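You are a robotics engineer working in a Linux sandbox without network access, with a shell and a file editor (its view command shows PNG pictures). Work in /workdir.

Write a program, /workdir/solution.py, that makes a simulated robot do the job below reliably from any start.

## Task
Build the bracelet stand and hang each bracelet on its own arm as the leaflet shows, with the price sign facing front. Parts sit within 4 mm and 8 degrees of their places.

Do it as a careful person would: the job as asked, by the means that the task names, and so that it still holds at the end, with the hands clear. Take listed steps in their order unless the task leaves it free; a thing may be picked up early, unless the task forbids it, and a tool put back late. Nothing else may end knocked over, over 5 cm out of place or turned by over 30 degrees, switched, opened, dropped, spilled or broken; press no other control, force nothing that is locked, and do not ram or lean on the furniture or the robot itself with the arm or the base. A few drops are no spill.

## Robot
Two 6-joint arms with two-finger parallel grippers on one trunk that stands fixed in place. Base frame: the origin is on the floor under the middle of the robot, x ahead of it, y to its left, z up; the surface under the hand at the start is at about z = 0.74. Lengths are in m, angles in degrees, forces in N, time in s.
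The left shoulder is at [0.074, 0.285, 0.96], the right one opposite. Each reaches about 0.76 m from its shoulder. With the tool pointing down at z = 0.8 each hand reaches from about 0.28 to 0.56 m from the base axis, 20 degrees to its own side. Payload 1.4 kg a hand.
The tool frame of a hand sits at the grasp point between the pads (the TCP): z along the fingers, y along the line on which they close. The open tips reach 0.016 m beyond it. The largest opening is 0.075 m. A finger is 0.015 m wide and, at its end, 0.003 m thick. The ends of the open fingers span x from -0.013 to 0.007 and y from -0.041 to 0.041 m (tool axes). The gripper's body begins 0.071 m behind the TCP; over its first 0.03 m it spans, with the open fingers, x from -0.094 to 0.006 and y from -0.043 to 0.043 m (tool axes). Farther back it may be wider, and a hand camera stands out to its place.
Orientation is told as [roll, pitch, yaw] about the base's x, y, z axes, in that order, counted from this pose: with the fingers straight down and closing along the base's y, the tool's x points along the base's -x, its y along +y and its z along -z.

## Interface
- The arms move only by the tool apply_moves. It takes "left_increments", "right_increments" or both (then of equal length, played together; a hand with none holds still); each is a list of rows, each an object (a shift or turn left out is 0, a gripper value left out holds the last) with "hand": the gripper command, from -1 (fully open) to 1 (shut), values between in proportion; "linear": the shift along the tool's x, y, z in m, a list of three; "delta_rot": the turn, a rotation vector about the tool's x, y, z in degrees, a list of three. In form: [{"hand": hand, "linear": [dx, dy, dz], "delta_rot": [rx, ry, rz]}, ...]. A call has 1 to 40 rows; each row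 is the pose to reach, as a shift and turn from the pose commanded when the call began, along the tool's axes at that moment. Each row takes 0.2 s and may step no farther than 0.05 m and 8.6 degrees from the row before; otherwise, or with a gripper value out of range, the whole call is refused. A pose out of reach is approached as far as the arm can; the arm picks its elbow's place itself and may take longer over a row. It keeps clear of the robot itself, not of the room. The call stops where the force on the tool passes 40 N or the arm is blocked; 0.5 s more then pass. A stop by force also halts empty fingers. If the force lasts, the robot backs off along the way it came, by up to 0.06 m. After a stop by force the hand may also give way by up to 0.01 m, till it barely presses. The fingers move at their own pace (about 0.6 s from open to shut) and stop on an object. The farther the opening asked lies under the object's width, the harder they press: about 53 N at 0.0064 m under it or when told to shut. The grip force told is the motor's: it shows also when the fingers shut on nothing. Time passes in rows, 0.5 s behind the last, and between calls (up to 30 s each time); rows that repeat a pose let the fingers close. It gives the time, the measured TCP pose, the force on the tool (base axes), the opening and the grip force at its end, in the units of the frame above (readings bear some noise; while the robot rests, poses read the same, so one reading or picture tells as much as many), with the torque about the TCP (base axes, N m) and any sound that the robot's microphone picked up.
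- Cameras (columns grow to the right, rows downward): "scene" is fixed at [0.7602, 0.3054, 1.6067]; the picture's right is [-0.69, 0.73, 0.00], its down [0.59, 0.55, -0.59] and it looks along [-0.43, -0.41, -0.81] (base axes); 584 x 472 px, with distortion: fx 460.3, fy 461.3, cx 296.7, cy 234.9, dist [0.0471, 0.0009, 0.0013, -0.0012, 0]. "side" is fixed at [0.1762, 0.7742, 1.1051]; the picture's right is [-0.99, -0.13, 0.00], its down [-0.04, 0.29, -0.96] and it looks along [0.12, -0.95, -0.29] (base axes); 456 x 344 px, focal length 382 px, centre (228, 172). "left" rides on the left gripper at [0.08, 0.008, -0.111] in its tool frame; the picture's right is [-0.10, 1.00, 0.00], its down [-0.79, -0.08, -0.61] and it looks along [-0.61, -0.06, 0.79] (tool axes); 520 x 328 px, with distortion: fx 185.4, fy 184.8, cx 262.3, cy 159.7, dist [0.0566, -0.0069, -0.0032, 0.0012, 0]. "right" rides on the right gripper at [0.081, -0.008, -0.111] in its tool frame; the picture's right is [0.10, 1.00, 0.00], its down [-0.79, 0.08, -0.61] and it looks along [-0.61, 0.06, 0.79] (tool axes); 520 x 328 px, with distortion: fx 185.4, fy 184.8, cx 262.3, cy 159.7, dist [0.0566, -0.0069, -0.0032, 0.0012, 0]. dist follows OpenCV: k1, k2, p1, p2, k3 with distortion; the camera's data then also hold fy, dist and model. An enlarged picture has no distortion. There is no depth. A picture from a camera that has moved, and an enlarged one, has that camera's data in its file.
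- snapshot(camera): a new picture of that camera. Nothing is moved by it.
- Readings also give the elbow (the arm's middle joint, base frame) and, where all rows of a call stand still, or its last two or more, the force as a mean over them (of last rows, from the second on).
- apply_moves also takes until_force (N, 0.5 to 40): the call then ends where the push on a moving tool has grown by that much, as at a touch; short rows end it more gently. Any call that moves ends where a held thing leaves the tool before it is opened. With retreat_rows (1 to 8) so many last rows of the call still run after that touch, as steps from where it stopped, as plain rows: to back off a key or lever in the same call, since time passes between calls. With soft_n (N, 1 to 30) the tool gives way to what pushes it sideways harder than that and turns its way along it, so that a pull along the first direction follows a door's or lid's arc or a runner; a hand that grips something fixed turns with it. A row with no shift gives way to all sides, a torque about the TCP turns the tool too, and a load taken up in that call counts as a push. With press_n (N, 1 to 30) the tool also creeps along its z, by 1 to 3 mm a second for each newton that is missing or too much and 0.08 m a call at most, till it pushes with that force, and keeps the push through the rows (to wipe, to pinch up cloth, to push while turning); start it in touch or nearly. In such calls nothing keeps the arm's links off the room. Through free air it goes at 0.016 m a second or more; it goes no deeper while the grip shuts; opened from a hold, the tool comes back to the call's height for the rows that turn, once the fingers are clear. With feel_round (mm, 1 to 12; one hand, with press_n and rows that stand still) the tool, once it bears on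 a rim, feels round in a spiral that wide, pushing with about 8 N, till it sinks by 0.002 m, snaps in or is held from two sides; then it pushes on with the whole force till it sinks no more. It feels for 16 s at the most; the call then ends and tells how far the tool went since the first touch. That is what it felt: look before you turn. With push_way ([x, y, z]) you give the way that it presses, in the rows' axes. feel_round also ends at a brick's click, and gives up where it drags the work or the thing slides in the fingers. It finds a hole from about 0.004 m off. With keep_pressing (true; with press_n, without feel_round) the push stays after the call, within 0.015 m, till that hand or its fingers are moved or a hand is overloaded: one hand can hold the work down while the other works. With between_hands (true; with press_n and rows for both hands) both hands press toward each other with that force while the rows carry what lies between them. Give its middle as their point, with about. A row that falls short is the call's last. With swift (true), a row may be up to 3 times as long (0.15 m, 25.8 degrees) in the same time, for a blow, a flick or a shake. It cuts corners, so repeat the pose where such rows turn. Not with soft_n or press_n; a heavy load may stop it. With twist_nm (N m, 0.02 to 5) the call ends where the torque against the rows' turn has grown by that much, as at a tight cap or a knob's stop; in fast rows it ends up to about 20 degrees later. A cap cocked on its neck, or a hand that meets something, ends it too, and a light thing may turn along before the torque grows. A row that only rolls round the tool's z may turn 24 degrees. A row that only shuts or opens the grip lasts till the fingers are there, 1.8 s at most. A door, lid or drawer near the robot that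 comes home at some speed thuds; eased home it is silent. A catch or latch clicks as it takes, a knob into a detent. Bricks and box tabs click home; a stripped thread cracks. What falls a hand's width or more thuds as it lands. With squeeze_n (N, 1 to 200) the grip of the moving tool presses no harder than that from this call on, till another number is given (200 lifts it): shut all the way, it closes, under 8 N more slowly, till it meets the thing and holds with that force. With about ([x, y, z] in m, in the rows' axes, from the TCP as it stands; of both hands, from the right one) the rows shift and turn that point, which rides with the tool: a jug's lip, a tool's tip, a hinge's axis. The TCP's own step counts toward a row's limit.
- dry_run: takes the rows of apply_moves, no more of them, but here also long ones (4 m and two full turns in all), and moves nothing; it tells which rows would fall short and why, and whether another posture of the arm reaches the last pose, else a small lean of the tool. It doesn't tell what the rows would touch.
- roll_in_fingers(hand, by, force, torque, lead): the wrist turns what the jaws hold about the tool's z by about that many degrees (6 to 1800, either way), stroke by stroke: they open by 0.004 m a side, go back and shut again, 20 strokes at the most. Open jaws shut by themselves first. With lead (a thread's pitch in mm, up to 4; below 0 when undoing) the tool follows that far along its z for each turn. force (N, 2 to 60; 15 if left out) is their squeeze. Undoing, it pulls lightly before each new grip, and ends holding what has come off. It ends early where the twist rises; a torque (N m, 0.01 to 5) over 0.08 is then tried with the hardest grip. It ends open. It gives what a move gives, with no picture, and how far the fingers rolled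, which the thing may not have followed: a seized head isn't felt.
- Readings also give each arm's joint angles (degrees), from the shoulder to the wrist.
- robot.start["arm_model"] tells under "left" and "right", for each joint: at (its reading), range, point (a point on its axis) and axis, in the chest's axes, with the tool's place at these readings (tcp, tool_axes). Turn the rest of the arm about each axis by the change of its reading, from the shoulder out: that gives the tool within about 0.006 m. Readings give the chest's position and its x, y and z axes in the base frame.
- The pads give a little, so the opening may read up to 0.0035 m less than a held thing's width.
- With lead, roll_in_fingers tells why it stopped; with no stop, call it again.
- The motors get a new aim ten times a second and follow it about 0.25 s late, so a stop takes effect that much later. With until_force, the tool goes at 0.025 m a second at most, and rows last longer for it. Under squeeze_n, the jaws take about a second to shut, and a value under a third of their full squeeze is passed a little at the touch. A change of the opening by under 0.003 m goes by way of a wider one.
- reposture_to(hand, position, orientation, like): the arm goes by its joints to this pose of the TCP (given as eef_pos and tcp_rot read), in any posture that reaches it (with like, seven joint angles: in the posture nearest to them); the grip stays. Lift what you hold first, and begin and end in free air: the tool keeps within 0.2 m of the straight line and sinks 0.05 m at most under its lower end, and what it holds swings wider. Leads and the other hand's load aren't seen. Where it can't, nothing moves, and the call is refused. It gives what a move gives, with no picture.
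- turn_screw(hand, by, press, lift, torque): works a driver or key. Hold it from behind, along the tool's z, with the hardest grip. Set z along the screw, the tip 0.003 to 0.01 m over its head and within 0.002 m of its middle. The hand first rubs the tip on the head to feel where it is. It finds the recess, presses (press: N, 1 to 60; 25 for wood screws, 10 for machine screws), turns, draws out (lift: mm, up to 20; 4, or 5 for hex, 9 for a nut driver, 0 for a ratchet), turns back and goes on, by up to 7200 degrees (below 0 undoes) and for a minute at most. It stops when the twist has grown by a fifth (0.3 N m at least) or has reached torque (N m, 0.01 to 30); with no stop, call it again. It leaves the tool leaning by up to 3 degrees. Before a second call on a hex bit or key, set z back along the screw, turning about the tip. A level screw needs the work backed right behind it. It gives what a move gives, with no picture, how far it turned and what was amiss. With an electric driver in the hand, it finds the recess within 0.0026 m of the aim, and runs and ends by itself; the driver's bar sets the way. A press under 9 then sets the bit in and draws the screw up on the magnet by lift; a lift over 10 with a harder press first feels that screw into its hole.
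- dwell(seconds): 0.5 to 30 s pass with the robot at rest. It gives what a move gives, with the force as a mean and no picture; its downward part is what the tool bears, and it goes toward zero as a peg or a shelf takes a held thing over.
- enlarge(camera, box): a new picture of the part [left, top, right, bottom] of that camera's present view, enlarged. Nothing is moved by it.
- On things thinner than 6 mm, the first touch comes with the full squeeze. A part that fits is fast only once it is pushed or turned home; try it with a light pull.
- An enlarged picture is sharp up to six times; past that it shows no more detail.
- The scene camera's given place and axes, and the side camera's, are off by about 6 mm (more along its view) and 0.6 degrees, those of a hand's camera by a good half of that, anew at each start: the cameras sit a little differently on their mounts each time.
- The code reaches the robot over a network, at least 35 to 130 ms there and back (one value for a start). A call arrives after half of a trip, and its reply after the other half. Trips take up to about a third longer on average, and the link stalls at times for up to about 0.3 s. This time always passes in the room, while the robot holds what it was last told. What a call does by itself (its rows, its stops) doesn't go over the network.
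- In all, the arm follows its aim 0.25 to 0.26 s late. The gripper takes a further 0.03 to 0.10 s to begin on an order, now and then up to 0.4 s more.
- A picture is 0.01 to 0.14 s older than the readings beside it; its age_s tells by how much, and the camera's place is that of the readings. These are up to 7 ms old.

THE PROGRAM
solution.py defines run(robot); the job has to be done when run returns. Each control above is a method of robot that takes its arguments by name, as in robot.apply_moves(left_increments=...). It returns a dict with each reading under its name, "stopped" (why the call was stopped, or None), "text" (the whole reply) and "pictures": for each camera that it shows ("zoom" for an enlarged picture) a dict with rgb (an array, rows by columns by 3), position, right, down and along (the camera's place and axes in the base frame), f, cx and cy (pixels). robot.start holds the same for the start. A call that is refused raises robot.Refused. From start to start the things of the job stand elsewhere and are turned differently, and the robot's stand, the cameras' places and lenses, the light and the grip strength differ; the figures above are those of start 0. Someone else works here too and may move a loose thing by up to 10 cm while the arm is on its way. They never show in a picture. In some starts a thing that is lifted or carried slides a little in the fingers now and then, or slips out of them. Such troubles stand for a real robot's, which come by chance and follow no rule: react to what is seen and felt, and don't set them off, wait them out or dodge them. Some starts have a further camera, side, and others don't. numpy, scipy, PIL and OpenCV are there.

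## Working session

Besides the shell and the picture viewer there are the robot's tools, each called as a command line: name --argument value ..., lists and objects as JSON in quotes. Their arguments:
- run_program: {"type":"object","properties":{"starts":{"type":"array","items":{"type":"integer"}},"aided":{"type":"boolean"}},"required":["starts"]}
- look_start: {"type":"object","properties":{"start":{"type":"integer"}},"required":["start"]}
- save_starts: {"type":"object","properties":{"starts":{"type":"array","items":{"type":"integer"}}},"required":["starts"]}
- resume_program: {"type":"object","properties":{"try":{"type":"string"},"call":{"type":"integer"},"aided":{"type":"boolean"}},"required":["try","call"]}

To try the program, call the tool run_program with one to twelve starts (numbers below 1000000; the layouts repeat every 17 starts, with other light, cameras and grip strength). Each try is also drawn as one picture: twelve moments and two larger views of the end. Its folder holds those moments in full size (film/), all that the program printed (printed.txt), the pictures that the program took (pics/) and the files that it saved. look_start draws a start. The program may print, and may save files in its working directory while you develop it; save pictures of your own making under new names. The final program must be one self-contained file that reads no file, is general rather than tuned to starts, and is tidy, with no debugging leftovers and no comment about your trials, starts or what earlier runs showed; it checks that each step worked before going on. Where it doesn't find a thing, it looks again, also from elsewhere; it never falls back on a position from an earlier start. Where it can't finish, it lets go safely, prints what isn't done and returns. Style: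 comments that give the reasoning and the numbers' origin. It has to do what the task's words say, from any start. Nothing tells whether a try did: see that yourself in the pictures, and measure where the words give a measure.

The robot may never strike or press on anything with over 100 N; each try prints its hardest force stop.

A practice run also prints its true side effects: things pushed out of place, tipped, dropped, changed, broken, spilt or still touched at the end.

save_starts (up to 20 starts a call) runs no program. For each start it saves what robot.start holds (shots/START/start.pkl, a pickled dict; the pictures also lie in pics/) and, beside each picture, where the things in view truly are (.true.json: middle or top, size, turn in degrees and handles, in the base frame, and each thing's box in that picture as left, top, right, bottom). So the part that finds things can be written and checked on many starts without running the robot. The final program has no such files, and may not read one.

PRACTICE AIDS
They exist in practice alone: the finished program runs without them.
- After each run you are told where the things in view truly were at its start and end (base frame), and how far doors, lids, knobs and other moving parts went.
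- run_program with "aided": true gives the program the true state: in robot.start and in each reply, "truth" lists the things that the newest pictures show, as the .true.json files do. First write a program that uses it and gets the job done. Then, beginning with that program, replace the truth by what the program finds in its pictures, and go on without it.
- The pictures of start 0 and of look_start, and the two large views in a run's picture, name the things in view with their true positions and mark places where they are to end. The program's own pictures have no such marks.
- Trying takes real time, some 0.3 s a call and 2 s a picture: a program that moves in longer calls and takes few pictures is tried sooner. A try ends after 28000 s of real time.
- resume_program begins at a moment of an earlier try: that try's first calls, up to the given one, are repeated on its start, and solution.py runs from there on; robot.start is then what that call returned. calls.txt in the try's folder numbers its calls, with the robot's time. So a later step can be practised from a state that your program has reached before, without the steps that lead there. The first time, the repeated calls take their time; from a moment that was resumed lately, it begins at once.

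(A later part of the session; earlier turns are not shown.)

run_program --starts '[215,205,216,217,218,219,220,222,232,234,239,249]' --aided true

```text
start 215: the program ran to its end; ended at 1564 s after 626 calls; force stops 0; side effects: none; picture: runs/045_start215/film.png
truly, at the start (base frame, m): stand base middle [0.467, -0.113, 0.753], turned 82.0 degrees; short post middle [0.477, -0.401, 0.785], turned -10.0 degrees; linen bracelet bar middle [0.339, 0.211, 0.756], turned -89.0 degrees; medium post middle [0.613, -0.311, 0.818], turned -73.0 degrees; linen bracelet bar middle [0.539, 0.147, 0.756], turned -93.0 degrees; tall post middle [0.654, -0.445, 0.846], turned -73.0 degrees; linen bracelet bar middle [0.623, 0.129, 0.756], turned 94.0 degrees; red stone bracelet middle [0.346, -0.413, 0.786], turned -91.0 degrees; orange stone bracelet middle [0.448, 0.187, 0.786], turned -94.0 degrees; green stone bracelet middle [0.452, 0.242, 0.786], turned -94.0 degrees; black stone bracelet middle [0.349, -0.303, 0.786], turned -91.0 degrees; blue stone bracelet middle [0.348, -0.358, 0.786], turned -91.0 degrees; pink stone bracelet middle [0.443, 0.129, 0.786], turned -94.0 degrees; bracelet price sign middle [0.556, -0.359, 0.779], turned -73.0 degrees; ring cone middle [0.443, -0.28, 0.776], turned 98.0 degrees; bracelet holder middle [0.348, -0.359, 0.754], turned -91.0 degrees
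truly, at the end (base frame, m): stand base middle [0.467, -0.113, 0.753], turned 82.0 degrees; short post middle [0.511, -0.119, 0.793], turned -8.0 degrees; linen bracelet bar middle [0.363, -0.098, 0.946], turned -98.0 degrees; medium post middle [0.437, -0.109, 0.82], turned -97.0 degrees; linen bracelet bar middle [0.437, -0.109, 0.891], turned -97.0 degrees; tall post middle [0.362, -0.098, 0.848], turned -8.0 degrees; linen bracelet bar middle [0.511, -0.119, 0.836], turned 82.0 degrees; red stone bracelet middle [0.504, -0.17, 0.824], turned -99.0 degrees; orange stone bracelet middle [0.519, -0.067, 0.824], turned 84.0 degrees; green stone bracelet middle [0.431, -0.161, 0.879], turned -97.0 degrees; black stone bracelet middle [0.442, -0.058, 0.879], turned -97.0 degrees; blue stone bracelet middle [0.355, -0.149, 0.934], turned -99.0 degrees; pink stone bracelet middle [0.37, -0.048, 0.934], turned -99.0 degrees; bracelet price sign middle [0.567, -0.172, 0.781], turned 82.0 degrees; ring cone middle [0.581, -0.073, 0.79], turned 96.0 degrees; bracelet holder middle [0.348, -0.359, 0.754], turned -91.0 degrees
truth: pin 2/-1 blu 2/-1 bla 4/1 gre 1/1 ora 1/2 red 2/-1
short:27 medium:29 tall:72 bar:41 bar:41 bar:33 cone:45 sign:55 pink:26 blue:26 [c485 p172 left arm: pose out of reach] orange:14 red:25 black:25 green:39 | calls 625 cpu 225 real 1968

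start 205: the program ran to its end; ended at 1431 s after 602 calls; force stops 0; side effects: none; picture: runs/045_start205/film.png
truly, at the start (base frame, m): stand base middle [0.476, 0.041, 0.753], turned 87.0 degrees; short post middle [0.292, -0.088, 0.785], turned 7.0 degrees; linen bracelet bar middle [0.465, 0.258, 0.756], turned -93.0 degrees; medium post middle [0.602, -0.174, 0.818], turned -75.0 degrees; linen bracelet bar middle [0.527, 0.256, 0.756], turned 93.0 degrees; tall post middle [0.638, -0.31, 0.846], turned -75.0 degrees; linen bracelet bar middle [0.606, 0.28, 0.756], turned -75.0 degrees; red stone bracelet middle [0.439, -0.23, 0.786], turned -78.0 degrees; orange stone bracelet middle [0.372, 0.323, 0.786], turned -77.0 degrees; green stone bracelet middle [0.359, 0.377, 0.786], turned -77.0 degrees; black stone bracelet middle [0.417, -0.122, 0.786], turned -78.0 degrees; blue stone bracelet middle [0.428, -0.176, 0.786], turned -78.0 degrees; pink stone bracelet middle [0.385, 0.267, 0.786], turned -77.0 degrees; bracelet price sign middle [0.544, -0.221, 0.779], turned -75.0 degrees; ring cone middle [0.28, -0.269, 0.776], turned 105.0 degrees; bracelet holder middle [0.372, 0.322, 0.754], turned -77.0 degrees
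truly, at the end (base frame, m): stand base middle [0.476, 0.041, 0.753], turned 87.0 degrees; short post middle [0.521, 0.038, 0.793], turned 88.0 degrees; linen bracelet bar middle [0.371, 0.047, 0.946], turned -94.0 degrees; medium post middle [0.446, 0.043, 0.82], turned -94.0 degrees; linen bracelet bar middle [0.446, 0.043, 0.891], turned 86.0 degrees; tall post middle [0.371, 0.047, 0.848], turned -3.0 degrees; linen bracelet bar middle [0.521, 0.038, 0.836], turned -91.0 degrees; red stone bracelet middle [0.519, -0.014, 0.824], turned -93.0 degrees; orange stone bracelet middle [0.522, 0.092, 0.824], turned -87.0 degrees; green stone bracelet middle [0.443, -0.008, 0.879], turned -94.0 degrees; black stone bracelet middle [0.449, 0.095, 0.879], turned -93.0 degrees; blue stone bracelet middle [0.367, -0.005, 0.934], turned -93.0 degrees; pink stone bracelet middle [0.374, 0.099, 0.934], turned -93.0 degrees; bracelet price sign middle [0.581, -0.011, 0.781], turned 87.0 degrees; ring cone middle [0.587, 0.089, 0.79], turned 146.0 degrees; bracelet holder middle [0.373, 0.322, 0.754], turned -79.0 degrees
truth: pin 1/0 blu 2/0 bla 1/0 gre 2/-1 ora 3/6 red 1/0
short:26 medium:39 tall:43 bar:37 bar:25 bar:35 cone:31 sign:130 pink:26 blue:26 orange:26 red:25 black:29 green:27 | calls 601 cpu 196 real 1865

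start 216: the program ran to its end; ended at 1234 s after 545 calls; force stops 0; side effects: none; picture: runs/045_start216/film.png
truly, at the start (base frame, m): stand base middle [0.418, -0.097, 0.753], turned -86.0 degrees; short post middle [0.75, -0.299, 0.785], turned 102.0 degrees; linen bracelet bar middle [0.488, 0.134, 0.756], turned -101.0 degrees; medium post middle [0.543, -0.28, 0.818], turned -81.0 degrees; linen bracelet bar middle [0.449, 0.31, 0.756], turned -175.0 degrees; tall post middle [0.565, -0.419, 0.846], turned -81.0 degrees; linen bracelet bar middle [0.603, 0.119, 0.756], turned -93.0 degrees; red stone bracelet middle [0.313, -0.401, 0.786], turned -91.0 degrees; orange stone bracelet middle [0.334, 0.145, 0.786], turned -105.0 degrees; green stone bracelet middle [0.348, 0.198, 0.786], turned -105.0 degrees; black stone bracelet middle [0.315, -0.291, 0.786], turned -91.0 degrees; blue stone bracelet middle [0.314, -0.346, 0.786], turned -91.0 degrees; pink stone bracelet middle [0.318, 0.089, 0.786], turned -105.0 degrees; bracelet price sign middle [0.48, -0.321, 0.779], turned -81.0 degrees; ring cone middle [0.484, -0.525, 0.776], turned -177.0 degrees; bracelet holder middle [0.333, 0.144, 0.754], turned -105.0 degrees
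truly, at the end (base frame, m): stand base middle [0.418, -0.097, 0.753], turned -86.0 degrees; short post middle [0.373, -0.1, 0.793], turned -176.0 degrees; linen bracelet bar middle [0.448, -0.095, 0.891], turned -86.0 degrees; medium post middle [0.448, -0.095, 0.82], turned -86.0 degrees; linen bracelet bar middle [0.373, -0.1, 0.836], turned 94.0 degrees; tall post middle [0.522, -0.09, 0.848], turned -86.0 degrees; linen bracelet bar middle [0.522, -0.09, 0.946], turned -86.0 degrees; red stone bracelet middle [0.37, -0.048, 0.824], turned -86.0 degrees; orange stone bracelet middle [0.376, -0.151, 0.824], turned 94.0 degrees; green stone bracelet middle [0.444, -0.041, 0.879], turned -85.0 degrees; black stone bracelet middle [0.451, -0.145, 0.879], turned -86.0 degrees; blue stone bracelet middle [0.519, -0.039, 0.934], turned -86.0 degrees; pink stone bracelet middle [0.526, -0.142, 0.934], turned -86.0 degrees; bracelet price sign middle [0.306, -0.059, 0.781], turned -86.0 degrees; ring cone middle [0.313, -0.159, 0.79], turned -94.0 degrees; bracelet holder middle [0.314, -0.347, 0.754], turned -91.0 degrees
truth: pin 1/0 blu 1/0 bla 2/0 gre 2/1 ora 1/0 red 2/0
tall:31 medium:29 short:36 bar:37 bar:38 [c218 p72 left arm: stopped in row 14 (left hand): the held thing left the tool; the commanded pose is now the measured one] bar:32 cone:29 sign:33 pink:27 blue:26 black:25 green:27 orange:30 red:29 | calls 544 cpu 117 real 1452

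start 217: the program ran to its end; ended at 1474 s after 609 calls; force stops 0; side effects: none; picture: runs/045_start217/film.png
truly, at the start (base frame, m): stand base middle [0.327, -0.083, 0.753], turned 88.0 degrees; short post middle [0.357, -0.27, 0.785], turned -35.0 degrees; linen bracelet bar middle [0.521, -0.009, 0.756], turned -91.0 degrees; medium post middle [0.517, -0.264, 0.818], turned -99.0 degrees; linen bracelet bar middle [0.422, 0.247, 0.756], turned 77.0 degrees; tall post middle [0.495, -0.403, 0.846], turned -99.0 degrees; linen bracelet bar middle [0.517, 0.2, 0.756], turned -103.0 degrees; red stone bracelet middle [0.284, -0.378, 0.786], turned -84.0 degrees; orange stone bracelet middle [0.295, 0.202, 0.786], turned -93.0 degrees; green stone bracelet middle [0.298, 0.257, 0.786], turned -93.0 degrees; black stone bracelet middle [0.272, -0.269, 0.786], turned -84.0 degrees; blue stone bracelet middle [0.278, -0.324, 0.786], turned -84.0 degrees; pink stone bracelet middle [0.293, 0.144, 0.786], turned -93.0 degrees; bracelet price sign middle [0.445, -0.283, 0.779], turned -99.0 degrees; ring cone middle [0.193, -0.32, 0.776], turned 113.0 degrees; bracelet holder middle [0.295, 0.2, 0.754], turned -93.0 degrees
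truly, at the end (base frame, m): stand base middle [0.327, -0.083, 0.753], turned 88.0 degrees; short post middle [0.372, -0.085, 0.793], turned -2.0 degrees; linen bracelet bar middle [0.372, -0.085, 0.836], turned -92.0 degrees; medium post middle [0.297, -0.082, 0.82], turned -2.0 degrees; linen bracelet bar middle [0.222, -0.079, 0.946], turned -92.0 degrees; tall post middle [0.222, -0.079, 0.848], turned -92.0 degrees; linen bracelet bar middle [0.297, -0.082, 0.891], turned 88.0 degrees; red stone bracelet middle [0.37, -0.138, 0.824], turned -93.0 degrees; orange stone bracelet middle [0.374, -0.033, 0.824], turned 87.0 degrees; green stone bracelet middle [0.296, -0.131, 0.879], turned -90.0 degrees; black stone bracelet middle [0.299, -0.029, 0.879], turned -92.0 degrees; blue stone bracelet middle [0.221, -0.131, 0.934], turned -92.0 degrees; pink stone bracelet middle [0.224, -0.029, 0.934], turned -92.0 degrees; bracelet price sign middle [0.433, -0.132, 0.781], turned 88.0 degrees; ring cone middle [0.437, -0.033, 0.79], turned 8.0 degrees; bracelet holder middle [0.278, -0.325, 0.754], turned -84.0 degrees
truth: pin 2/0 blu 0/0 bla 1/0 gre 3/2 ora 1/-1 red 2/-1
short:40 medium:35 tall:43 bar:36 bar:30 [c231 p79 left arm: stopped in row 13 (left hand): the held thing left the tool; the commanded pose is now the measured one] bar:64 cone:38 sign:49 pink:26 blue:30 orange:25 red:24 black:27 green:26 | calls 608 cpu 178 real 1827

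start 218: the program ran to its end; ended at 1546 s after 640 calls; force stops 0; side effects: none; picture: runs/045_start218/film.png
truly, at the start (base frame, m): stand base middle [0.428, 0.013, 0.753], turned -91.0 degrees; short post middle [0.289, -0.167, 0.785], turned 82.0 degrees; linen bracelet bar middle [0.479, 0.239, 0.756], turned -76.0 degrees; medium post middle [0.699, -0.146, 0.818], turned -91.0 degrees; linen bracelet bar middle [0.587, 0.237, 0.756], turned 105.0 degrees; tall post middle [0.697, -0.286, 0.846], turned -91.0 degrees; linen bracelet bar middle [0.521, 0.391, 0.756], turned -170.0 degrees; red stone bracelet middle [0.379, -0.33, 0.786], turned -106.0 degrees; orange stone bracelet middle [0.356, 0.222, 0.786], turned -111.0 degrees; green stone bracelet middle [0.375, 0.273, 0.786], turned -111.0 degrees; black stone bracelet middle [0.41, -0.225, 0.786], turned -106.0 degrees; blue stone bracelet middle [0.394, -0.278, 0.786], turned -106.0 degrees; pink stone bracelet middle [0.335, 0.168, 0.786], turned -111.0 degrees; bracelet price sign middle [0.63, -0.175, 0.779], turned -91.0 degrees; ring cone middle [0.464, -0.152, 0.776], turned -134.0 degrees; bracelet holder middle [0.355, 0.221, 0.754], turned -111.0 degrees
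truly, at the end (base frame, m): stand base middle [0.428, 0.013, 0.753], turned -91.0 degrees; short post middle [0.383, 0.014, 0.793], turned 179.0 degrees; linen bracelet bar middle [0.383, 0.014, 0.836], turned 89.0 degrees; medium post middle [0.458, 0.012, 0.82], turned -90.0 degrees; linen bracelet bar middle [0.533, 0.01, 0.946], turned 89.0 degrees; tall post middle [0.533, 0.01, 0.848], turned -91.0 degrees; linen bracelet bar middle [0.458, 0.012, 0.891], turned 90.0 degrees; red stone bracelet middle [0.385, 0.065, 0.824], turned -92.0 degrees; orange stone bracelet middle [0.382, -0.038, 0.824], turned -92.0 degrees; green stone bracelet middle [0.459, 0.063, 0.879], turned -89.0 degrees; black stone bracelet middle [0.458, -0.039, 0.879], turned -90.0 degrees; blue stone bracelet middle [0.534, 0.062, 0.934], turned -91.0 degrees; pink stone bracelet middle [0.532, -0.042, 0.934], turned -91.0 degrees; bracelet price sign middle [0.321, 0.06, 0.781], turned -92.0 degrees; ring cone middle [0.319, -0.04, 0.79], turned -115.0 degrees; bracelet holder middle [0.394, -0.279, 0.754], turned -106.0 degrees
truth: pin 2/0 blu 2/0 bla 2/1 gre 2/2 ora 1/-1 red 2/-1
tall:49 medium:30 short:38 [c165 p50 left arm: stopped in row 14 (left hand): the held thing left the tool; the commanded pose is now the measured one] bar:60 bar:37 bar:45 cone:51 sign:34 pink:25 blue:31 black:29 green:26 orange:31 red:35 | calls 639 cpu 143 real 1877

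start 219: the program ran to its end; ended at 1180 s after 527 calls; force stops 0; side effects: none; picture: runs/045_start219/film.png
truly, at the start (base frame, m): stand base middle [0.333, 0.029, 0.753], turned -87.0 degrees; short post middle [0.295, -0.398, 0.785], turned 15.0 degrees; linen bracelet bar middle [0.381, 0.245, 0.756], turned -70.0 degrees; medium post middle [0.468, -0.158, 0.818], turned -84.0 degrees; linen bracelet bar middle [0.545, 0.038, 0.756], turned 93.0 degrees; tall post middle [0.483, -0.297, 0.846], turned -84.0 degrees; linen bracelet bar middle [0.287, 0.379, 0.756], turned -170.0 degrees; red stone bracelet middle [0.257, -0.273, 0.786], turned -116.0 degrees; orange stone bracelet middle [0.275, 0.236, 0.786], turned -90.0 degrees; green stone bracelet middle [0.275, 0.291, 0.786], turned -90.0 degrees; black stone bracelet middle [0.305, -0.174, 0.786], turned -116.0 degrees; blue stone bracelet middle [0.281, -0.224, 0.786], turned -116.0 degrees; pink stone bracelet middle [0.275, 0.179, 0.786], turned -90.0 degrees; bracelet price sign middle [0.403, -0.195, 0.779], turned -84.0 degrees; ring cone middle [0.559, -0.321, 0.776], turned 145.0 degrees; bracelet holder middle [0.28, -0.225, 0.754], turned -116.0 degrees
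truly, at the end (base frame, m): stand base middle [0.333, 0.029, 0.753], turned -87.0 degrees; short post middle [0.288, 0.026, 0.793], turned -177.0 degrees; linen bracelet bar middle [0.363, 0.031, 0.891], turned -87.0 degrees; medium post middle [0.363, 0.03, 0.82], turned -87.0 degrees; linen bracelet bar middle [0.438, 0.035, 0.946], turned 93.0 degrees; tall post middle [0.438, 0.035, 0.848], turned -87.0 degrees; linen bracelet bar middle [0.288, 0.026, 0.836], turned 93.0 degrees; red stone bracelet middle [0.285, 0.079, 0.824], turned -87.0 degrees; orange stone bracelet middle [0.29, -0.025, 0.824], turned -87.0 degrees; green stone bracelet middle [0.36, 0.083, 0.879], turned -86.0 degrees; black stone bracelet middle [0.366, -0.02, 0.879], turned -86.0 degrees; blue stone bracelet middle [0.435, 0.087, 0.934], turned -86.0 degrees; pink stone bracelet middle [0.441, -0.017, 0.934], turned -86.0 degrees; bracelet price sign middle [0.223, 0.067, 0.781], turned -87.0 degrees; ring cone middle [0.228, -0.032, 0.79], turned -86.0 degrees; bracelet holder middle [0.275, 0.235, 0.754], turned -90.0 degrees
truth: pin 2/1 blu 1/1 bla 2/1 gre 1/1 ora 0/0 red 1/0
tall:27 medium:36 short:38 bar:38 bar:33 bar:31 cone:40 sign:38 pink:27 blue:27 black:25 green:32 orange:30 red:29 | calls 526 cpu 123 real 1423

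start 220: the program ran to its end; ended at 1322 s after 568 calls; force stops 0; side effects: none; picture: runs/045_start220/film.png
truly, at the start (base frame, m): stand base middle [0.533, -0.117, 0.753], turned -94.0 degrees; short post middle [0.34, -0.203, 0.785], turned -34.0 degrees; linen bracelet bar middle [0.5, 0.184, 0.756], turned -90.0 degrees; medium post middle [0.623, -0.303, 0.818], turned -70.0 degrees; linen bracelet bar middle [0.569, 0.15, 0.756], turned -84.0 degrees; tall post middle [0.671, -0.435, 0.846], turned -70.0 degrees; linen bracelet bar middle [0.641, 0.103, 0.756], turned -89.0 degrees; red stone bracelet middle [0.451, -0.386, 0.786], turned -74.0 degrees; orange stone bracelet middle [0.384, 0.116, 0.786], turned -108.0 degrees; green stone bracelet middle [0.401, 0.168, 0.786], turned -108.0 degrees; black stone bracelet middle [0.42, -0.281, 0.786], turned -74.0 degrees; blue stone bracelet middle [0.436, -0.334, 0.786], turned -74.0 degrees; pink stone bracelet middle [0.367, 0.061, 0.786], turned -108.0 degrees; bracelet price sign middle [0.569, -0.355, 0.779], turned -70.0 degrees; ring cone middle [0.336, -0.435, 0.776], turned 98.0 degrees; bracelet holder middle [0.436, -0.335, 0.754], turned -74.0 degrees
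truly, at the end (base frame, m): stand base middle [0.533, -0.117, 0.753], turned -94.0 degrees; short post middle [0.488, -0.114, 0.793], turned -4.0 degrees; linen bracelet bar middle [0.487, -0.114, 0.836], turned -94.0 degrees; medium post middle [0.563, -0.119, 0.82], turned -93.0 degrees; linen bracelet bar middle [0.563, -0.119, 0.891], turned -93.0 degrees; tall post middle [0.637, -0.124, 0.848], turned -94.0 degrees; linen bracelet bar middle [0.637, -0.124, 0.946], turned -94.0 degrees; red stone bracelet middle [0.491, -0.061, 0.824], turned -93.0 degrees; orange stone bracelet middle [0.484, -0.165, 0.824], turned -94.0 degrees; green stone bracelet middle [0.566, -0.064, 0.879], turned -93.0 degrees; black stone bracelet middle [0.56, -0.17, 0.879], turned -94.0 degrees; blue stone bracelet middle [0.641, -0.07, 0.934], turned -92.0 degrees; pink stone bracelet middle [0.634, -0.175, 0.934], turned 86.0 degrees; bracelet price sign middle [0.428, -0.065, 0.781], turned -94.0 degrees; ring cone middle [0.422, -0.165, 0.79], turned -177.0 degrees; bracelet holder middle [0.436, -0.335, 0.754], turned -74.0 degrees
truth: pin 1/0 blu 2/2 bla 2/0 gre 3/1 ora 1/0 red 1/1
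tall:34 medium:39 short:42 bar:50 bar:47 bar:37 cone:44 sign:37 pink:29 blue:25 black:25 green:33 orange:25 red:27 | calls 567 cpu 123 real 1618

start 222: the program ran to its end; ended at 2218 s after 837 calls; force stops 0; side effects: none; picture: runs/045_start222/film.png
truly, at the start (base frame, m): stand base middle [0.476, 0.041, 0.753], turned 87.0 degrees; short post middle [0.292, -0.088, 0.785], turned 7.0 degrees; linen bracelet bar middle [0.464, 0.258, 0.756], turned -93.0 degrees; medium post middle [0.602, -0.174, 0.818], turned -75.0 degrees; linen bracelet bar middle [0.527, 0.256, 0.756], turned 93.0 degrees; tall post middle [0.638, -0.309, 0.846], turned -75.0 degrees; linen bracelet bar middle [0.606, 0.28, 0.756], turned -75.0 degrees; red stone bracelet middle [0.439, -0.23, 0.786], turned -78.0 degrees; orange stone bracelet middle [0.372, 0.323, 0.786], turned -77.0 degrees; green stone bracelet middle [0.359, 0.377, 0.786], turned -77.0 degrees; black stone bracelet middle [0.417, -0.122, 0.786], turned -78.0 degrees; blue stone bracelet middle [0.428, -0.176, 0.786], turned -78.0 degrees; pink stone bracelet middle [0.385, 0.267, 0.786], turned -77.0 degrees; bracelet price sign middle [0.544, -0.22, 0.779], turned -75.0 degrees; ring cone middle [0.28, -0.269, 0.776], turned 105.0 degrees; bracelet holder middle [0.372, 0.322, 0.754], turned -77.0 degrees
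truly, at the end (base frame, m): stand base middle [0.476, 0.041, 0.753], turned 87.0 degrees; short post middle [0.521, 0.038, 0.793], turned 86.0 degrees; linen bracelet bar middle [0.371, 0.048, 0.946], turned -94.0 degrees; medium post middle [0.446, 0.043, 0.82], turned -4.0 degrees; linen bracelet bar middle [0.446, 0.043, 0.891], turned 87.0 degrees; tall post middle [0.371, 0.047, 0.848], turned -4.0 degrees; linen bracelet bar middle [0.52, 0.038, 0.836], turned -95.0 degrees; red stone bracelet middle [0.516, -0.014, 0.824], turned -94.0 degrees; orange stone bracelet middle [0.525, 0.089, 0.824], turned -98.0 degrees; green stone bracelet middle [0.442, -0.012, 0.879], turned -95.0 degrees; black stone bracelet middle [0.449, 0.094, 0.879], turned 87.0 degrees; blue stone bracelet middle [0.367, -0.004, 0.934], turned -95.0 degrees; pink stone bracelet middle [0.375, 0.098, 0.934], turned -94.0 degrees; bracelet price sign middle [0.581, -0.011, 0.781], turned 87.0 degrees; ring cone middle [0.587, 0.09, 0.79], turned 108.0 degrees; bracelet holder middle [0.372, 0.322, 0.754], turned -79.0 degrees
truth: pin 0/-1 blu 3/-2 bla 1/0 gre 3/-2 ora 2/-5 red 3/-1
short:27 medium:36 tall:35 bar:37 bar:29 bar:35 cone:46 sign:117 pink:25 blue:26 orange:26 red:25 black:26 green:32 orange:18 orange:21 orange:21 orange:18 black:18 | calls 836 cpu 427 real 2517

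start 232: the program ran to its end; ended at 1803 s after 693 calls; force stops 0; side effects: none; picture: runs/045_start232/film.png
truly, at the start (base frame, m): stand base middle [0.467, -0.113, 0.753], turned 82.0 degrees; short post middle [0.477, -0.401, 0.785], turned -10.0 degrees; linen bracelet bar middle [0.339, 0.211, 0.756], turned -89.0 degrees; medium post middle [0.613, -0.311, 0.818], turned -73.0 degrees; linen bracelet bar middle [0.539, 0.147, 0.756], turned -93.0 degrees; tall post middle [0.654, -0.445, 0.846], turned -73.0 degrees; linen bracelet bar middle [0.623, 0.129, 0.756], turned 94.0 degrees; red stone bracelet middle [0.346, -0.413, 0.786], turned -91.0 degrees; orange stone bracelet middle [0.448, 0.187, 0.786], turned -94.0 degrees; green stone bracelet middle [0.452, 0.242, 0.786], turned -94.0 degrees; black stone bracelet middle [0.349, -0.303, 0.786], turned -91.0 degrees; blue stone bracelet middle [0.348, -0.358, 0.786], turned -91.0 degrees; pink stone bracelet middle [0.443, 0.129, 0.786], turned -94.0 degrees; bracelet price sign middle [0.556, -0.359, 0.779], turned -73.0 degrees; ring cone middle [0.443, -0.28, 0.776], turned 98.0 degrees; bracelet holder middle [0.348, -0.359, 0.754], turned -91.0 degrees
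truly, at the end (base frame, m): stand base middle [0.467, -0.113, 0.753], turned 82.0 degrees; short post middle [0.511, -0.119, 0.793], turned -8.0 degrees; linen bracelet bar middle [0.363, -0.098, 0.946], turned -98.0 degrees; medium post middle [0.437, -0.109, 0.82], turned -98.0 degrees; linen bracelet bar middle [0.437, -0.109, 0.891], turned -98.0 degrees; tall post middle [0.363, -0.098, 0.848], turned -8.0 degrees; linen bracelet bar middle [0.511, -0.119, 0.836], turned 83.0 degrees; red stone bracelet middle [0.504, -0.17, 0.824], turned 83.0 degrees; orange stone bracelet middle [0.518, -0.067, 0.824], turned -95.0 degrees; green stone bracelet middle [0.43, -0.159, 0.879], turned 82.0 degrees; black stone bracelet middle [0.444, -0.059, 0.879], turned -97.0 degrees; blue stone bracelet middle [0.355, -0.148, 0.934], turned -97.0 degrees; pink stone bracelet middle [0.37, -0.047, 0.934], turned -98.0 degrees; bracelet price sign middle [0.567, -0.173, 0.781], turned 82.0 degrees; ring cone middle [0.581, -0.074, 0.79], turned 73.0 degrees; bracelet holder middle [0.348, -0.359, 0.754], turned -91.0 degrees
truth: pin 1/0 blu 3/1 bla 2/1 gre 2/0 ora 2/3 red 2/1
short:27 medium:28 tall:33 bar:36 bar:25 bar:63 cone:78 sign:46 pink:27 blue:37 orange:27 red:62 black:31 green:46 orange:17 | calls 692 cpu 288 real 2240

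start 234: the program ran to its end; ended at 1354 s after 555 calls; force stops 0; side effects: none; picture: runs/045_start234/film.png
truly, at the start (base frame, m): stand base middle [0.327, -0.083, 0.753], turned 88.0 degrees; short post middle [0.357, -0.271, 0.785], turned -35.0 degrees; linen bracelet bar middle [0.521, -0.009, 0.756], turned -91.0 degrees; medium post middle [0.517, -0.264, 0.818], turned -99.0 degrees; linen bracelet bar middle [0.422, 0.247, 0.756], turned 77.0 degrees; tall post middle [0.495, -0.403, 0.846], turned -99.0 degrees; linen bracelet bar middle [0.518, 0.2, 0.756], turned -103.0 degrees; red stone bracelet middle [0.284, -0.378, 0.786], turned -84.0 degrees; orange stone bracelet middle [0.296, 0.202, 0.786], turned -93.0 degrees; green stone bracelet middle [0.298, 0.257, 0.786], turned -93.0 degrees; black stone bracelet middle [0.272, -0.269, 0.786], turned -84.0 degrees; blue stone bracelet middle [0.278, -0.324, 0.786], turned -84.0 degrees; pink stone bracelet middle [0.293, 0.144, 0.786], turned -93.0 degrees; bracelet price sign middle [0.445, -0.283, 0.779], turned -99.0 degrees; ring cone middle [0.193, -0.32, 0.776], turned 113.0 degrees; bracelet holder middle [0.296, 0.2, 0.754], turned -93.0 degrees
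truly, at the end (base frame, m): stand base middle [0.327, -0.083, 0.753], turned 88.0 degrees; short post middle [0.372, -0.085, 0.793], turned 88.0 degrees; linen bracelet bar middle [0.372, -0.085, 0.836], turned -92.0 degrees; medium post middle [0.297, -0.082, 0.82], turned -2.0 degrees; linen bracelet bar middle [0.222, -0.079, 0.946], turned -92.0 degrees; tall post middle [0.222, -0.079, 0.848], turned -2.0 degrees; linen bracelet bar middle [0.298, -0.082, 0.891], turned 88.0 degrees; red stone bracelet middle [0.37, -0.136, 0.824], turned -92.0 degrees; orange stone bracelet middle [0.374, -0.033, 0.824], turned -93.0 degrees; green stone bracelet middle [0.296, -0.134, 0.879], turned 88.0 degrees; black stone bracelet middle [0.299, -0.031, 0.879], turned -92.0 degrees; blue stone bracelet middle [0.22, -0.131, 0.934], turned -92.0 degrees; pink stone bracelet middle [0.224, -0.027, 0.934], turned -91.0 degrees; bracelet price sign middle [0.433, -0.133, 0.781], turned 88.0 degrees; ring cone middle [0.437, -0.033, 0.79], turned 18.0 degrees; bracelet holder middle [0.278, -0.325, 0.754], turned -84.0 degrees
truth: pin 1/1 blu 1/0 bla 1/0 gre 0/0 ora 1/-1 red 1/0
short:33 medium:39 tall:48 bar:35 bar:35 bar:29 [c266 p85 the right arm would meet the robot's body] cone:40 sign:36 pink:26 blue:28 orange:26 red:30 black:25 green:39 | calls 554 cpu 171 real 1711

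start 239: the program ran to its end; ended at 1917 s after 774 calls; force stops 0; side effects: none; picture: runs/045_start239/film.png
truly, at the start (base frame, m): stand base middle [0.476, 0.041, 0.753], turned 87.0 degrees; short post middle [0.292, -0.088, 0.785], turned 7.0 degrees; linen bracelet bar middle [0.464, 0.258, 0.756], turned -93.0 degrees; medium post middle [0.602, -0.174, 0.818], turned -75.0 degrees; linen bracelet bar middle [0.527, 0.256, 0.756], turned 93.0 degrees; tall post middle [0.638, -0.309, 0.846], turned -75.0 degrees; linen bracelet bar middle [0.606, 0.28, 0.756], turned -75.0 degrees; red stone bracelet middle [0.439, -0.23, 0.786], turned -78.0 degrees; orange stone bracelet middle [0.372, 0.323, 0.786], turned -77.0 degrees; green stone bracelet middle [0.359, 0.377, 0.786], turned -77.0 degrees; black stone bracelet middle [0.417, -0.122, 0.786], turned -78.0 degrees; blue stone bracelet middle [0.428, -0.176, 0.786], turned -78.0 degrees; pink stone bracelet middle [0.385, 0.267, 0.786], turned -77.0 degrees; bracelet price sign middle [0.544, -0.22, 0.779], turned -75.0 degrees; ring cone middle [0.28, -0.269, 0.776], turned 105.0 degrees; bracelet holder middle [0.372, 0.322, 0.754], turned -77.0 degrees
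truly, at the end (base frame, m): stand base middle [0.476, 0.041, 0.753], turned 87.0 degrees; short post middle [0.521, 0.038, 0.793], turned 87.0 degrees; linen bracelet bar middle [0.371, 0.047, 0.946], turned -94.0 degrees; medium post middle [0.446, 0.043, 0.82], turned -3.0 degrees; linen bracelet bar middle [0.446, 0.043, 0.891], turned 87.0 degrees; tall post middle [0.371, 0.047, 0.848], turned -4.0 degrees; linen bracelet bar middle [0.521, 0.039, 0.836], turned -93.0 degrees; red stone bracelet middle [0.518, -0.013, 0.824], turned 83.0 degrees; orange stone bracelet middle [0.524, 0.092, 0.824], turned -92.0 degrees; green stone bracelet middle [0.443, -0.008, 0.879], turned 85.0 degrees; black stone bracelet middle [0.449, 0.096, 0.879], turned -93.0 degrees; blue stone bracelet middle [0.368, -0.004, 0.934], turned -94.0 degrees; pink stone bracelet middle [0.374, 0.1, 0.934], turned -93.0 degrees; bracelet price sign middle [0.581, -0.01, 0.781], turned 86.0 degrees; ring cone middle [0.587, 0.09, 0.79], turned 121.0 degrees; bracelet holder middle [0.373, 0.322, 0.754], turned -75.0 degrees
truth: pin 2/0 blu 2/-1 bla 2/0 gre 2/-2 ora 2/1 red 1/-4
short:25 medium:30 tall:47 bar:39 bar:37 bar:39 cone:51 sign:223 pink:25 blue:27 orange:44 red:40 black:27 green:47 | calls 773 cpu 245 real 2324

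start 249: the program ran to its end; ended at 1604 s after 646 calls; force stops 0; side effects: none; picture: runs/045_start249/film.png
truly, at the start (base frame, m): stand base middle [0.467, -0.113, 0.753], turned 82.0 degrees; short post middle [0.477, -0.401, 0.785], turned -10.0 degrees; linen bracelet bar middle [0.339, 0.211, 0.756], turned -89.0 degrees; medium post middle [0.613, -0.311, 0.818], turned -73.0 degrees; linen bracelet bar middle [0.539, 0.147, 0.756], turned -93.0 degrees; tall post middle [0.654, -0.445, 0.846], turned -73.0 degrees; linen bracelet bar middle [0.623, 0.129, 0.756], turned 94.0 degrees; red stone bracelet middle [0.346, -0.413, 0.786], turned -91.0 degrees; orange stone bracelet middle [0.448, 0.187, 0.786], turned -94.0 degrees; green stone bracelet middle [0.452, 0.242, 0.786], turned -94.0 degrees; black stone bracelet middle [0.349, -0.303, 0.786], turned -91.0 degrees; blue stone bracelet middle [0.348, -0.358, 0.786], turned -91.0 degrees; pink stone bracelet middle [0.443, 0.129, 0.786], turned -94.0 degrees; bracelet price sign middle [0.556, -0.359, 0.779], turned -73.0 degrees; ring cone middle [0.443, -0.28, 0.776], turned 98.0 degrees; bracelet holder middle [0.348, -0.359, 0.754], turned -91.0 degrees
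truly, at the end (base frame, m): stand base middle [0.467, -0.113, 0.753], turned 82.0 degrees; short post middle [0.511, -0.119, 0.793], turned -8.0 degrees; linen bracelet bar middle [0.363, -0.098, 0.946], turned -100.0 degrees; medium post middle [0.437, -0.109, 0.82], turned -98.0 degrees; linen bracelet bar middle [0.437, -0.109, 0.891], turned -98.0 degrees; tall post middle [0.363, -0.098, 0.848], turned -9.0 degrees; linen bracelet bar middle [0.511, -0.119, 0.836], turned 83.0 degrees; red stone bracelet middle [0.505, -0.169, 0.824], turned -98.0 degrees; orange stone bracelet middle [0.517, -0.069, 0.824], turned 85.0 degrees; green stone bracelet middle [0.43, -0.16, 0.879], turned 81.0 degrees; black stone bracelet middle [0.444, -0.06, 0.879], turned -101.0 degrees; blue stone bracelet middle [0.354, -0.151, 0.934], turned -100.0 degrees; pink stone bracelet middle [0.371, -0.047, 0.934], turned -100.0 degrees; bracelet price sign middle [0.567, -0.173, 0.781], turned 82.0 degrees; ring cone middle [0.582, -0.074, 0.79], turned -175.0 degrees; bracelet holder middle [0.348, -0.359, 0.754], turned -91.0 degrees
truth: pin 0/-2 blu 3/-2 bla 3/-3 gre 1/-1 ora 3/3 red 2/0
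short:34 medium:29 tall:34 bar:28 bar:29 bar:43 cone:31 sign:106 pink:25 blue:27 orange:28 red:31 black:25 green:43 orange:24 | calls 645 cpu 241 real 2006
```

```bash
cd /workdir; cat dev/lg.sh; grep -n -E 'DONE (orange|black|green|red)|TRUTH.*(orange|black)|seek (orange|black)|twist|hang c|pick c.*(orange|black)|placed' runs/045_start222/log.txt | sed -n '8,200p' | cut -c1-170
```

```text
#!/bin/bash
# lg.sh RUN from to  : condensed log between two call numbers
grep -v '^  slide\|wiggled\|nudge\|^  >>.*dry_run.*every\|pushed\|offset\|doubt\|RECOVER\|along' /workdir/runs/$1*/log.txt | awk -v a=$2 -v b=$3 '{ if (match($0,/(^| )c[0-9]+ /)) {s=substr($0,RSTART,RLENGTH); gsub(/[ c]/,"",s); c=s+0} else if ($1=="checkpoint") c=$2+0; if (c>=a && c<=b && $1!="checkpoint") print }' | cut -c1-${4:-125}
502:   placed [ 0.4 -0.2  1.2]
508:pick c450 t1023 cpu77 left cost 6.1 at [-16.8  13.6  34.8] orange
514:  TRUTH 460 orange stone bracelet [ 0.  0.  1. -3.]
518:hang c462 t1066 cpu86 left cost 6.8 at [-17.4  12.3  35.4] orange
519:   twist -0 lean 12
531:   placed [ 0.1 -1.1  1. ]
535:DONE orange 26 [-0.5 -1.   0.1  0.2 -5.7 13.8]
545:hang c487 t1136 cpu100 right cost 2.8 at [-18.3 -13.2  37.2] red
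546:   twist -0 lean 0
558:   placed [-0.4 -1.1  0.2]
559:  TRUTH 498 orange stone bracelet [-2. -2.  1.  2.]
563:DONE red 25 [-0.5  1.7 -0.1 -0.1  8.8  1.9]
565:pick c501 t1159 cpu113 left cost 4.0 at [-12.2   0.   40.2] black
573:hang c513 t1203 cpu114 left cost 3.6 at [-13.3  -0.5  41.3] black
574:   twist -0 lean -0
586:   placed [-0.  -0.7  1.2]
590:DONE black 26 [ 0.6 -0.7 -0.9  1.  -3.5  3.3]
602:hang c542 t1291 cpu134 left cost 5.5 at [-12.8   0.4  38.3] green
603:   twist -0 lean -0
616:   placed [-0.3  0.1 -0.6]
621:DONE green 32 [ 0.6  2.4 -0.4 -1.4 -6.8 -1.4]
628:   seek black 0.94 [439.1  93.7 877.6] True
632:   seek orange 0.96 [512.4  89.1 822.3] True
636:pick c595 t1408 cpu194 left cost 21.3 at [-5.1  0.  41.9] orange
642:  TRUTH 602 orange stone bracelet [ 2.  2. -1. -1.]
647:hang c605 t1484 cpu196 left cost 5.0 at [-8.5 -0.9 47.8] orange
648:   twist -0 lean 24
654:   placed [ 1.6  2.7 -4.4]
656:   placed [-0.7  1.9 -0.6]
657:  TRUTH 611 orange stone bracelet [ 5.  8. -2. -8.]
661:DONE orange 18 [ -0.2   0.9  -0.   -0.5  -1.6 -14.8]
668:   seek black 0.97 [439.   93.4 877.9] True
672:   seek orange 0.96 [513.1  87.9 822.8] True
676:pick c649 t1583 cpu250 left cost 17.9 at [24.  12.3 27.1] orange
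682:  TRUTH 656 orange stone bracelet [-3.  0.  0.  2.]
684:  TRUTH 657 orange stone bracelet [ 1. -1.  0. -6.]
689:hang c662 t1672 cpu252 left cost 6.8 at [28.3 14.6 30.6] orange
690:   twist 4 lean 24
697:   placed [-1.4 -0.9 -0. ]
699:   placed [-0.5 -1.8  0.9]
700:  TRUTH 668 orange stone bracelet [ 2.  8. -2.  1.]
704:DONE orange 21 [  0.5   2.9  -0.7  -1.4 -12.7 -12.5]
711:   seek black 0.97 [438.6  93.4 878. ] True
715:   seek orange 0.97 [511.8  86.3 822. ] True
719:pick c706 t1772 cpu310 left cost 20.0 at [-13.3   3.5  39.6] orange
725:  TRUTH 713 orange stone bracelet [ 2.  3. -2. -1.]
728:  TRUTH 714 orange stone bracelet [ 1. -2.  1.  3.]
731:hang c716 t1847 cpu311 left cost 15.3 at [-20.8   3.8  39.8] orange
732:   twist -0 lean 24
741:   placed [ 1.2  1.9 -1. ]
743:   placed [ 0.6  3.  -1.3]
744:  TRUTH 724 black stone bracelet [-1. -3.  1. -7.]
745:  TRUTH 725 black stone bracelet [ 0.  2.  0. 11.]
749:DONE orange 21 [-0.4 -0.4  0.1 -0.  -3.7  9.5]
750:  TRUTH 728 black stone bracelet [0. 0. 0. 5.]
757:   seek black 0.75 [437.7  94.8 877.9] True
761:   seek orange 0.97 [513.1  89.3 822.8] True
765:pick c764 t1963 cpu369 left cost 22.7 at [-10.7  10.7  38.9] orange
773:hang c774 t2039 cpu371 left cost 13.4 at [-12.8  10.8  44. ] orange
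774:   twist -4 lean 0
781:   placed [0.2 0.5 1.5]
785:DONE orange 18 [ 0.2  0.7 -0.2 -0.1 -6.4 -2.8]
787:pick c782 t2054 cpu374 left cost 7.0 at [-15.4   1.6  38.9] black
795:hang c792 t2074 cpu375 left cost 2.8 at [-15.3   1.1  40.7] black
796:   twist 0 lean -0
803:   placed [-0.2  0.2 -0.7]
807:DONE black 18 [ 0.3  0.5 -0.4  0.6 -4.3 -2.6]
814:   seek black 0.96 [438.5  92.3 878.5] True
818:   seek orange 0.95 [514.1  88.  822.4] True
```

```bash
cd /workdir; grep -n -E 'DONE (black|green)|TRUTH.*(black)|seek (black)|twist|hang c|pick c.*(black)|placed' runs/045_start215/log.txt | tail -22 | cut -c1-170; echo; grep -n -E 'DONE (orange)|TRUTH.*(orange)|seek (orange)|hang c.*orange|pick c.*(orange)' runs/045_start205/log.txt | cut -c1-170
```

```text
449:   placed [-0.  -0.6 -1.1]
463:hang c417 t957 cpu62 right cost 0.5 at [-10.8  -0.4  41.4] blue
464:   twist 0 lean 0
476:   placed [0.3 0.3 0.4]
515:hang c477 t1150 cpu100 left cost 4.9 at [-16.2   9.8  37.7] orange
516:   twist 0 lean 12
527:hang c485 t1169 cpu112 left cost 8.5 at [-14.9   7.3  38. ] orange
528:   twist -4 lean 12
540:   placed [ 0.4  0.1 -0.5]
554:hang c510 t1238 cpu128 right cost 5.6 at [-17.   -7.6  36. ] red
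555:   twist 0 lean 0
567:   placed [0.3 0.8 0.6]
574:pick c524 t1259 cpu145 right cost 4.9 at [ 6.2  0.  41.4] black
582:hang c534 t1295 cpu146 right cost 3.9 at [ 6.   0.5 42.8] black
583:   twist 0 lean 0
595:   placed [-0.2 -0.3 -1.1]
599:DONE black 25 [ 0.2 -0.8 -0.6 -0.9 10.5 -0.8]
618:hang c573 t1407 cpu177 right cost 3.0 at [-8.1  0.1 41.5] green
619:   twist 0 lean 0
631:   placed [-0.5 -0.1 -0. ]
635:DONE green 39 [ -0.    0.9  -0.1  -0.1 -10.5   0.1]
643:   seek black 0.92 [450.3 -46.2 878.1] True

16:   seek orange 0.64 [363.3 329.6 786. ] False
23:   seek orange 0.90 [360.6 322.  785.7] False
513:pick c457 t1022 cpu84 left cost 5.8 at [-17.4  13.4  34.6] orange
519:  TRUTH 467 orange stone bracelet [ 0.  0.  0. -3.]
522:hang c469 t1063 cpu84 left cost 6.4 at [-18.2  11.6  35.4] orange
539:DONE orange 26 [-0.1 -3.6 -1.1  0.1 -8.4  3.9]
563:  TRUTH 505 orange stone bracelet [-2. -2.  2.  2.]
641:   seek orange 0.98 [510.7  93.7 822.6] True
```

```bash
cd /workdir; ls; wc -l src/*; cat dev/plain.py; cat dev/end.py
```

```text
__pycache__
data
dev
pics
runs
shots
solution.py
src
src_026
src_027
src_031
src_033
src_036
src_038
src_039
src_041
src_042
src_043
src_044
start0
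v
   225 src/a_geometry.py
   336 src/b_shapes.py
   544 src/c_world.py
   225 src/d_finding.py
   332 src/e_moving.py
   142 src/f_looking.py
   283 src/g_planning.py
   407 src/h_skills.py
   325 src/i_job.py
  2819 total
"""solution.py = src without the debugging prints"""
import glob, re, ast, py_compile
s = ''.join(open(f).read() for f in sorted(glob.glob('/workdir/src/[a-z]_*.py')))
s = ''.join(l for l in s.splitlines(True) if not re.match(r'\s*print\("   ', l))
open('/workdir/solution.py', 'w').write(s)
py_compile.compile('/workdir/solution.py', doraise=True)
tree = ast.parse(s)
# unused locals, unused top-level names
for fn in [n for n in ast.walk(tree) if isinstance(n, ast.FunctionDef)]:
    st = {n.id for n in ast.walk(fn) if isinstance(n, ast.Name) and isinstance(n.ctx, ast.Store)} | {a.arg for a in fn.args.args}
    ld = {n.id for n in ast.walk(fn) if isinstance(n, ast.Name) and isinstance(n.ctx, ast.Load)}
    un = st - ld - {'_', 'self'}
    if un: print('unused in', fn.name, un)
words = re.findall(r'\w+', s)
names = [n.name for n in ast.walk(tree) if isinstance(n, (ast.FunctionDef, ast.ClassDef))] + [t.id for n in tree.body if isinstance(n, ast.Assign) for t in ast.walk(n) if isinstance(t, ast.Name) and isinstance(t.ctx, ast.Store)]
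names += [a.asname or a.name for n in tree.body if isinstance(n, (ast.Import, ast.ImportFrom)) for a in n.names]
names += [n.attr for n in ast.walk(tree) if isinstance(n, ast.Attribute) and isinstance(n.ctx, ast.Store)]
print('once only:', sorted({n for n in names if words.count(n) < 2}))
L = s.splitlines()
print(len(L), 'lines;', sum(len(l) > 120 for l in L), 'over 120; longest', max(map(len, L)))
"""Measures 'truly, at the end' lines pasted into a file (one 'start N' header per try is optional)."""
import sys,re,numpy as np
sys.path.insert(0,'/workdir/dev')
from sol import *
def check(line):
    T=[dict(name=m[0].strip(),centre=[float(x) for x in m[1].split(',')],yaw=float(m[2])) for m in re.findall(r'([a-z ]+) middle \[([^\]]+)\], turned (-?[\d.]+)',line)]
    b=next(t for t in T if t['name']=='stand base'); B=at(*b['centre'][:2],TABLE)@rz(b['yaw']); out=[]
    Z={'short post':(.793,.836),'medium post':(.820,.891),'tall post':(.848,.946)}
    want=[(k,0,POSTS[k][1],Z[k][0],90) for k in POSTS]+[(' bar',0,POSTS[k][1],Z[k][1],180) for k in POSTS]+[('cone',*CONE_HOLE,.790,1),('sign',*SIGN_SLOT,.781,360)]
    want+=[(c+' stone',x,POSTS[k][1],Z[k][1]-.012,180) for c,(k,x) in BRACELETS.items()]
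    worst=(0,0); bad=[]
    for k,x,y,z,per in want:
        c=[(apply(inv(B),[t['centre']])[0]-[x,y,z-TABLE],t) for t in T if k in t['name']]
        if not c: bad.append(k+' unseen'); continue
        e,t=min(c,key=lambda c:norm(c[0])); a=(t['yaw']-b['yaw']+per/2)%per-per/2
        if norm(e)>.004 or abs(a)>8: bad.append(f'{k} {norm(e)*1e3:.0f}mm {a:.0f}deg')
        else: worst=max(worst[0],norm(e)*1e3),max(worst[1],abs(a))
    return ('FAIL '+', '.join(bad) if bad else 'ok')+' worst %.1f mm %.0f deg'%worst
for l in open(sys.argv[1]):
    if 'middle' in l: print(l.split()[0],check(l))
```

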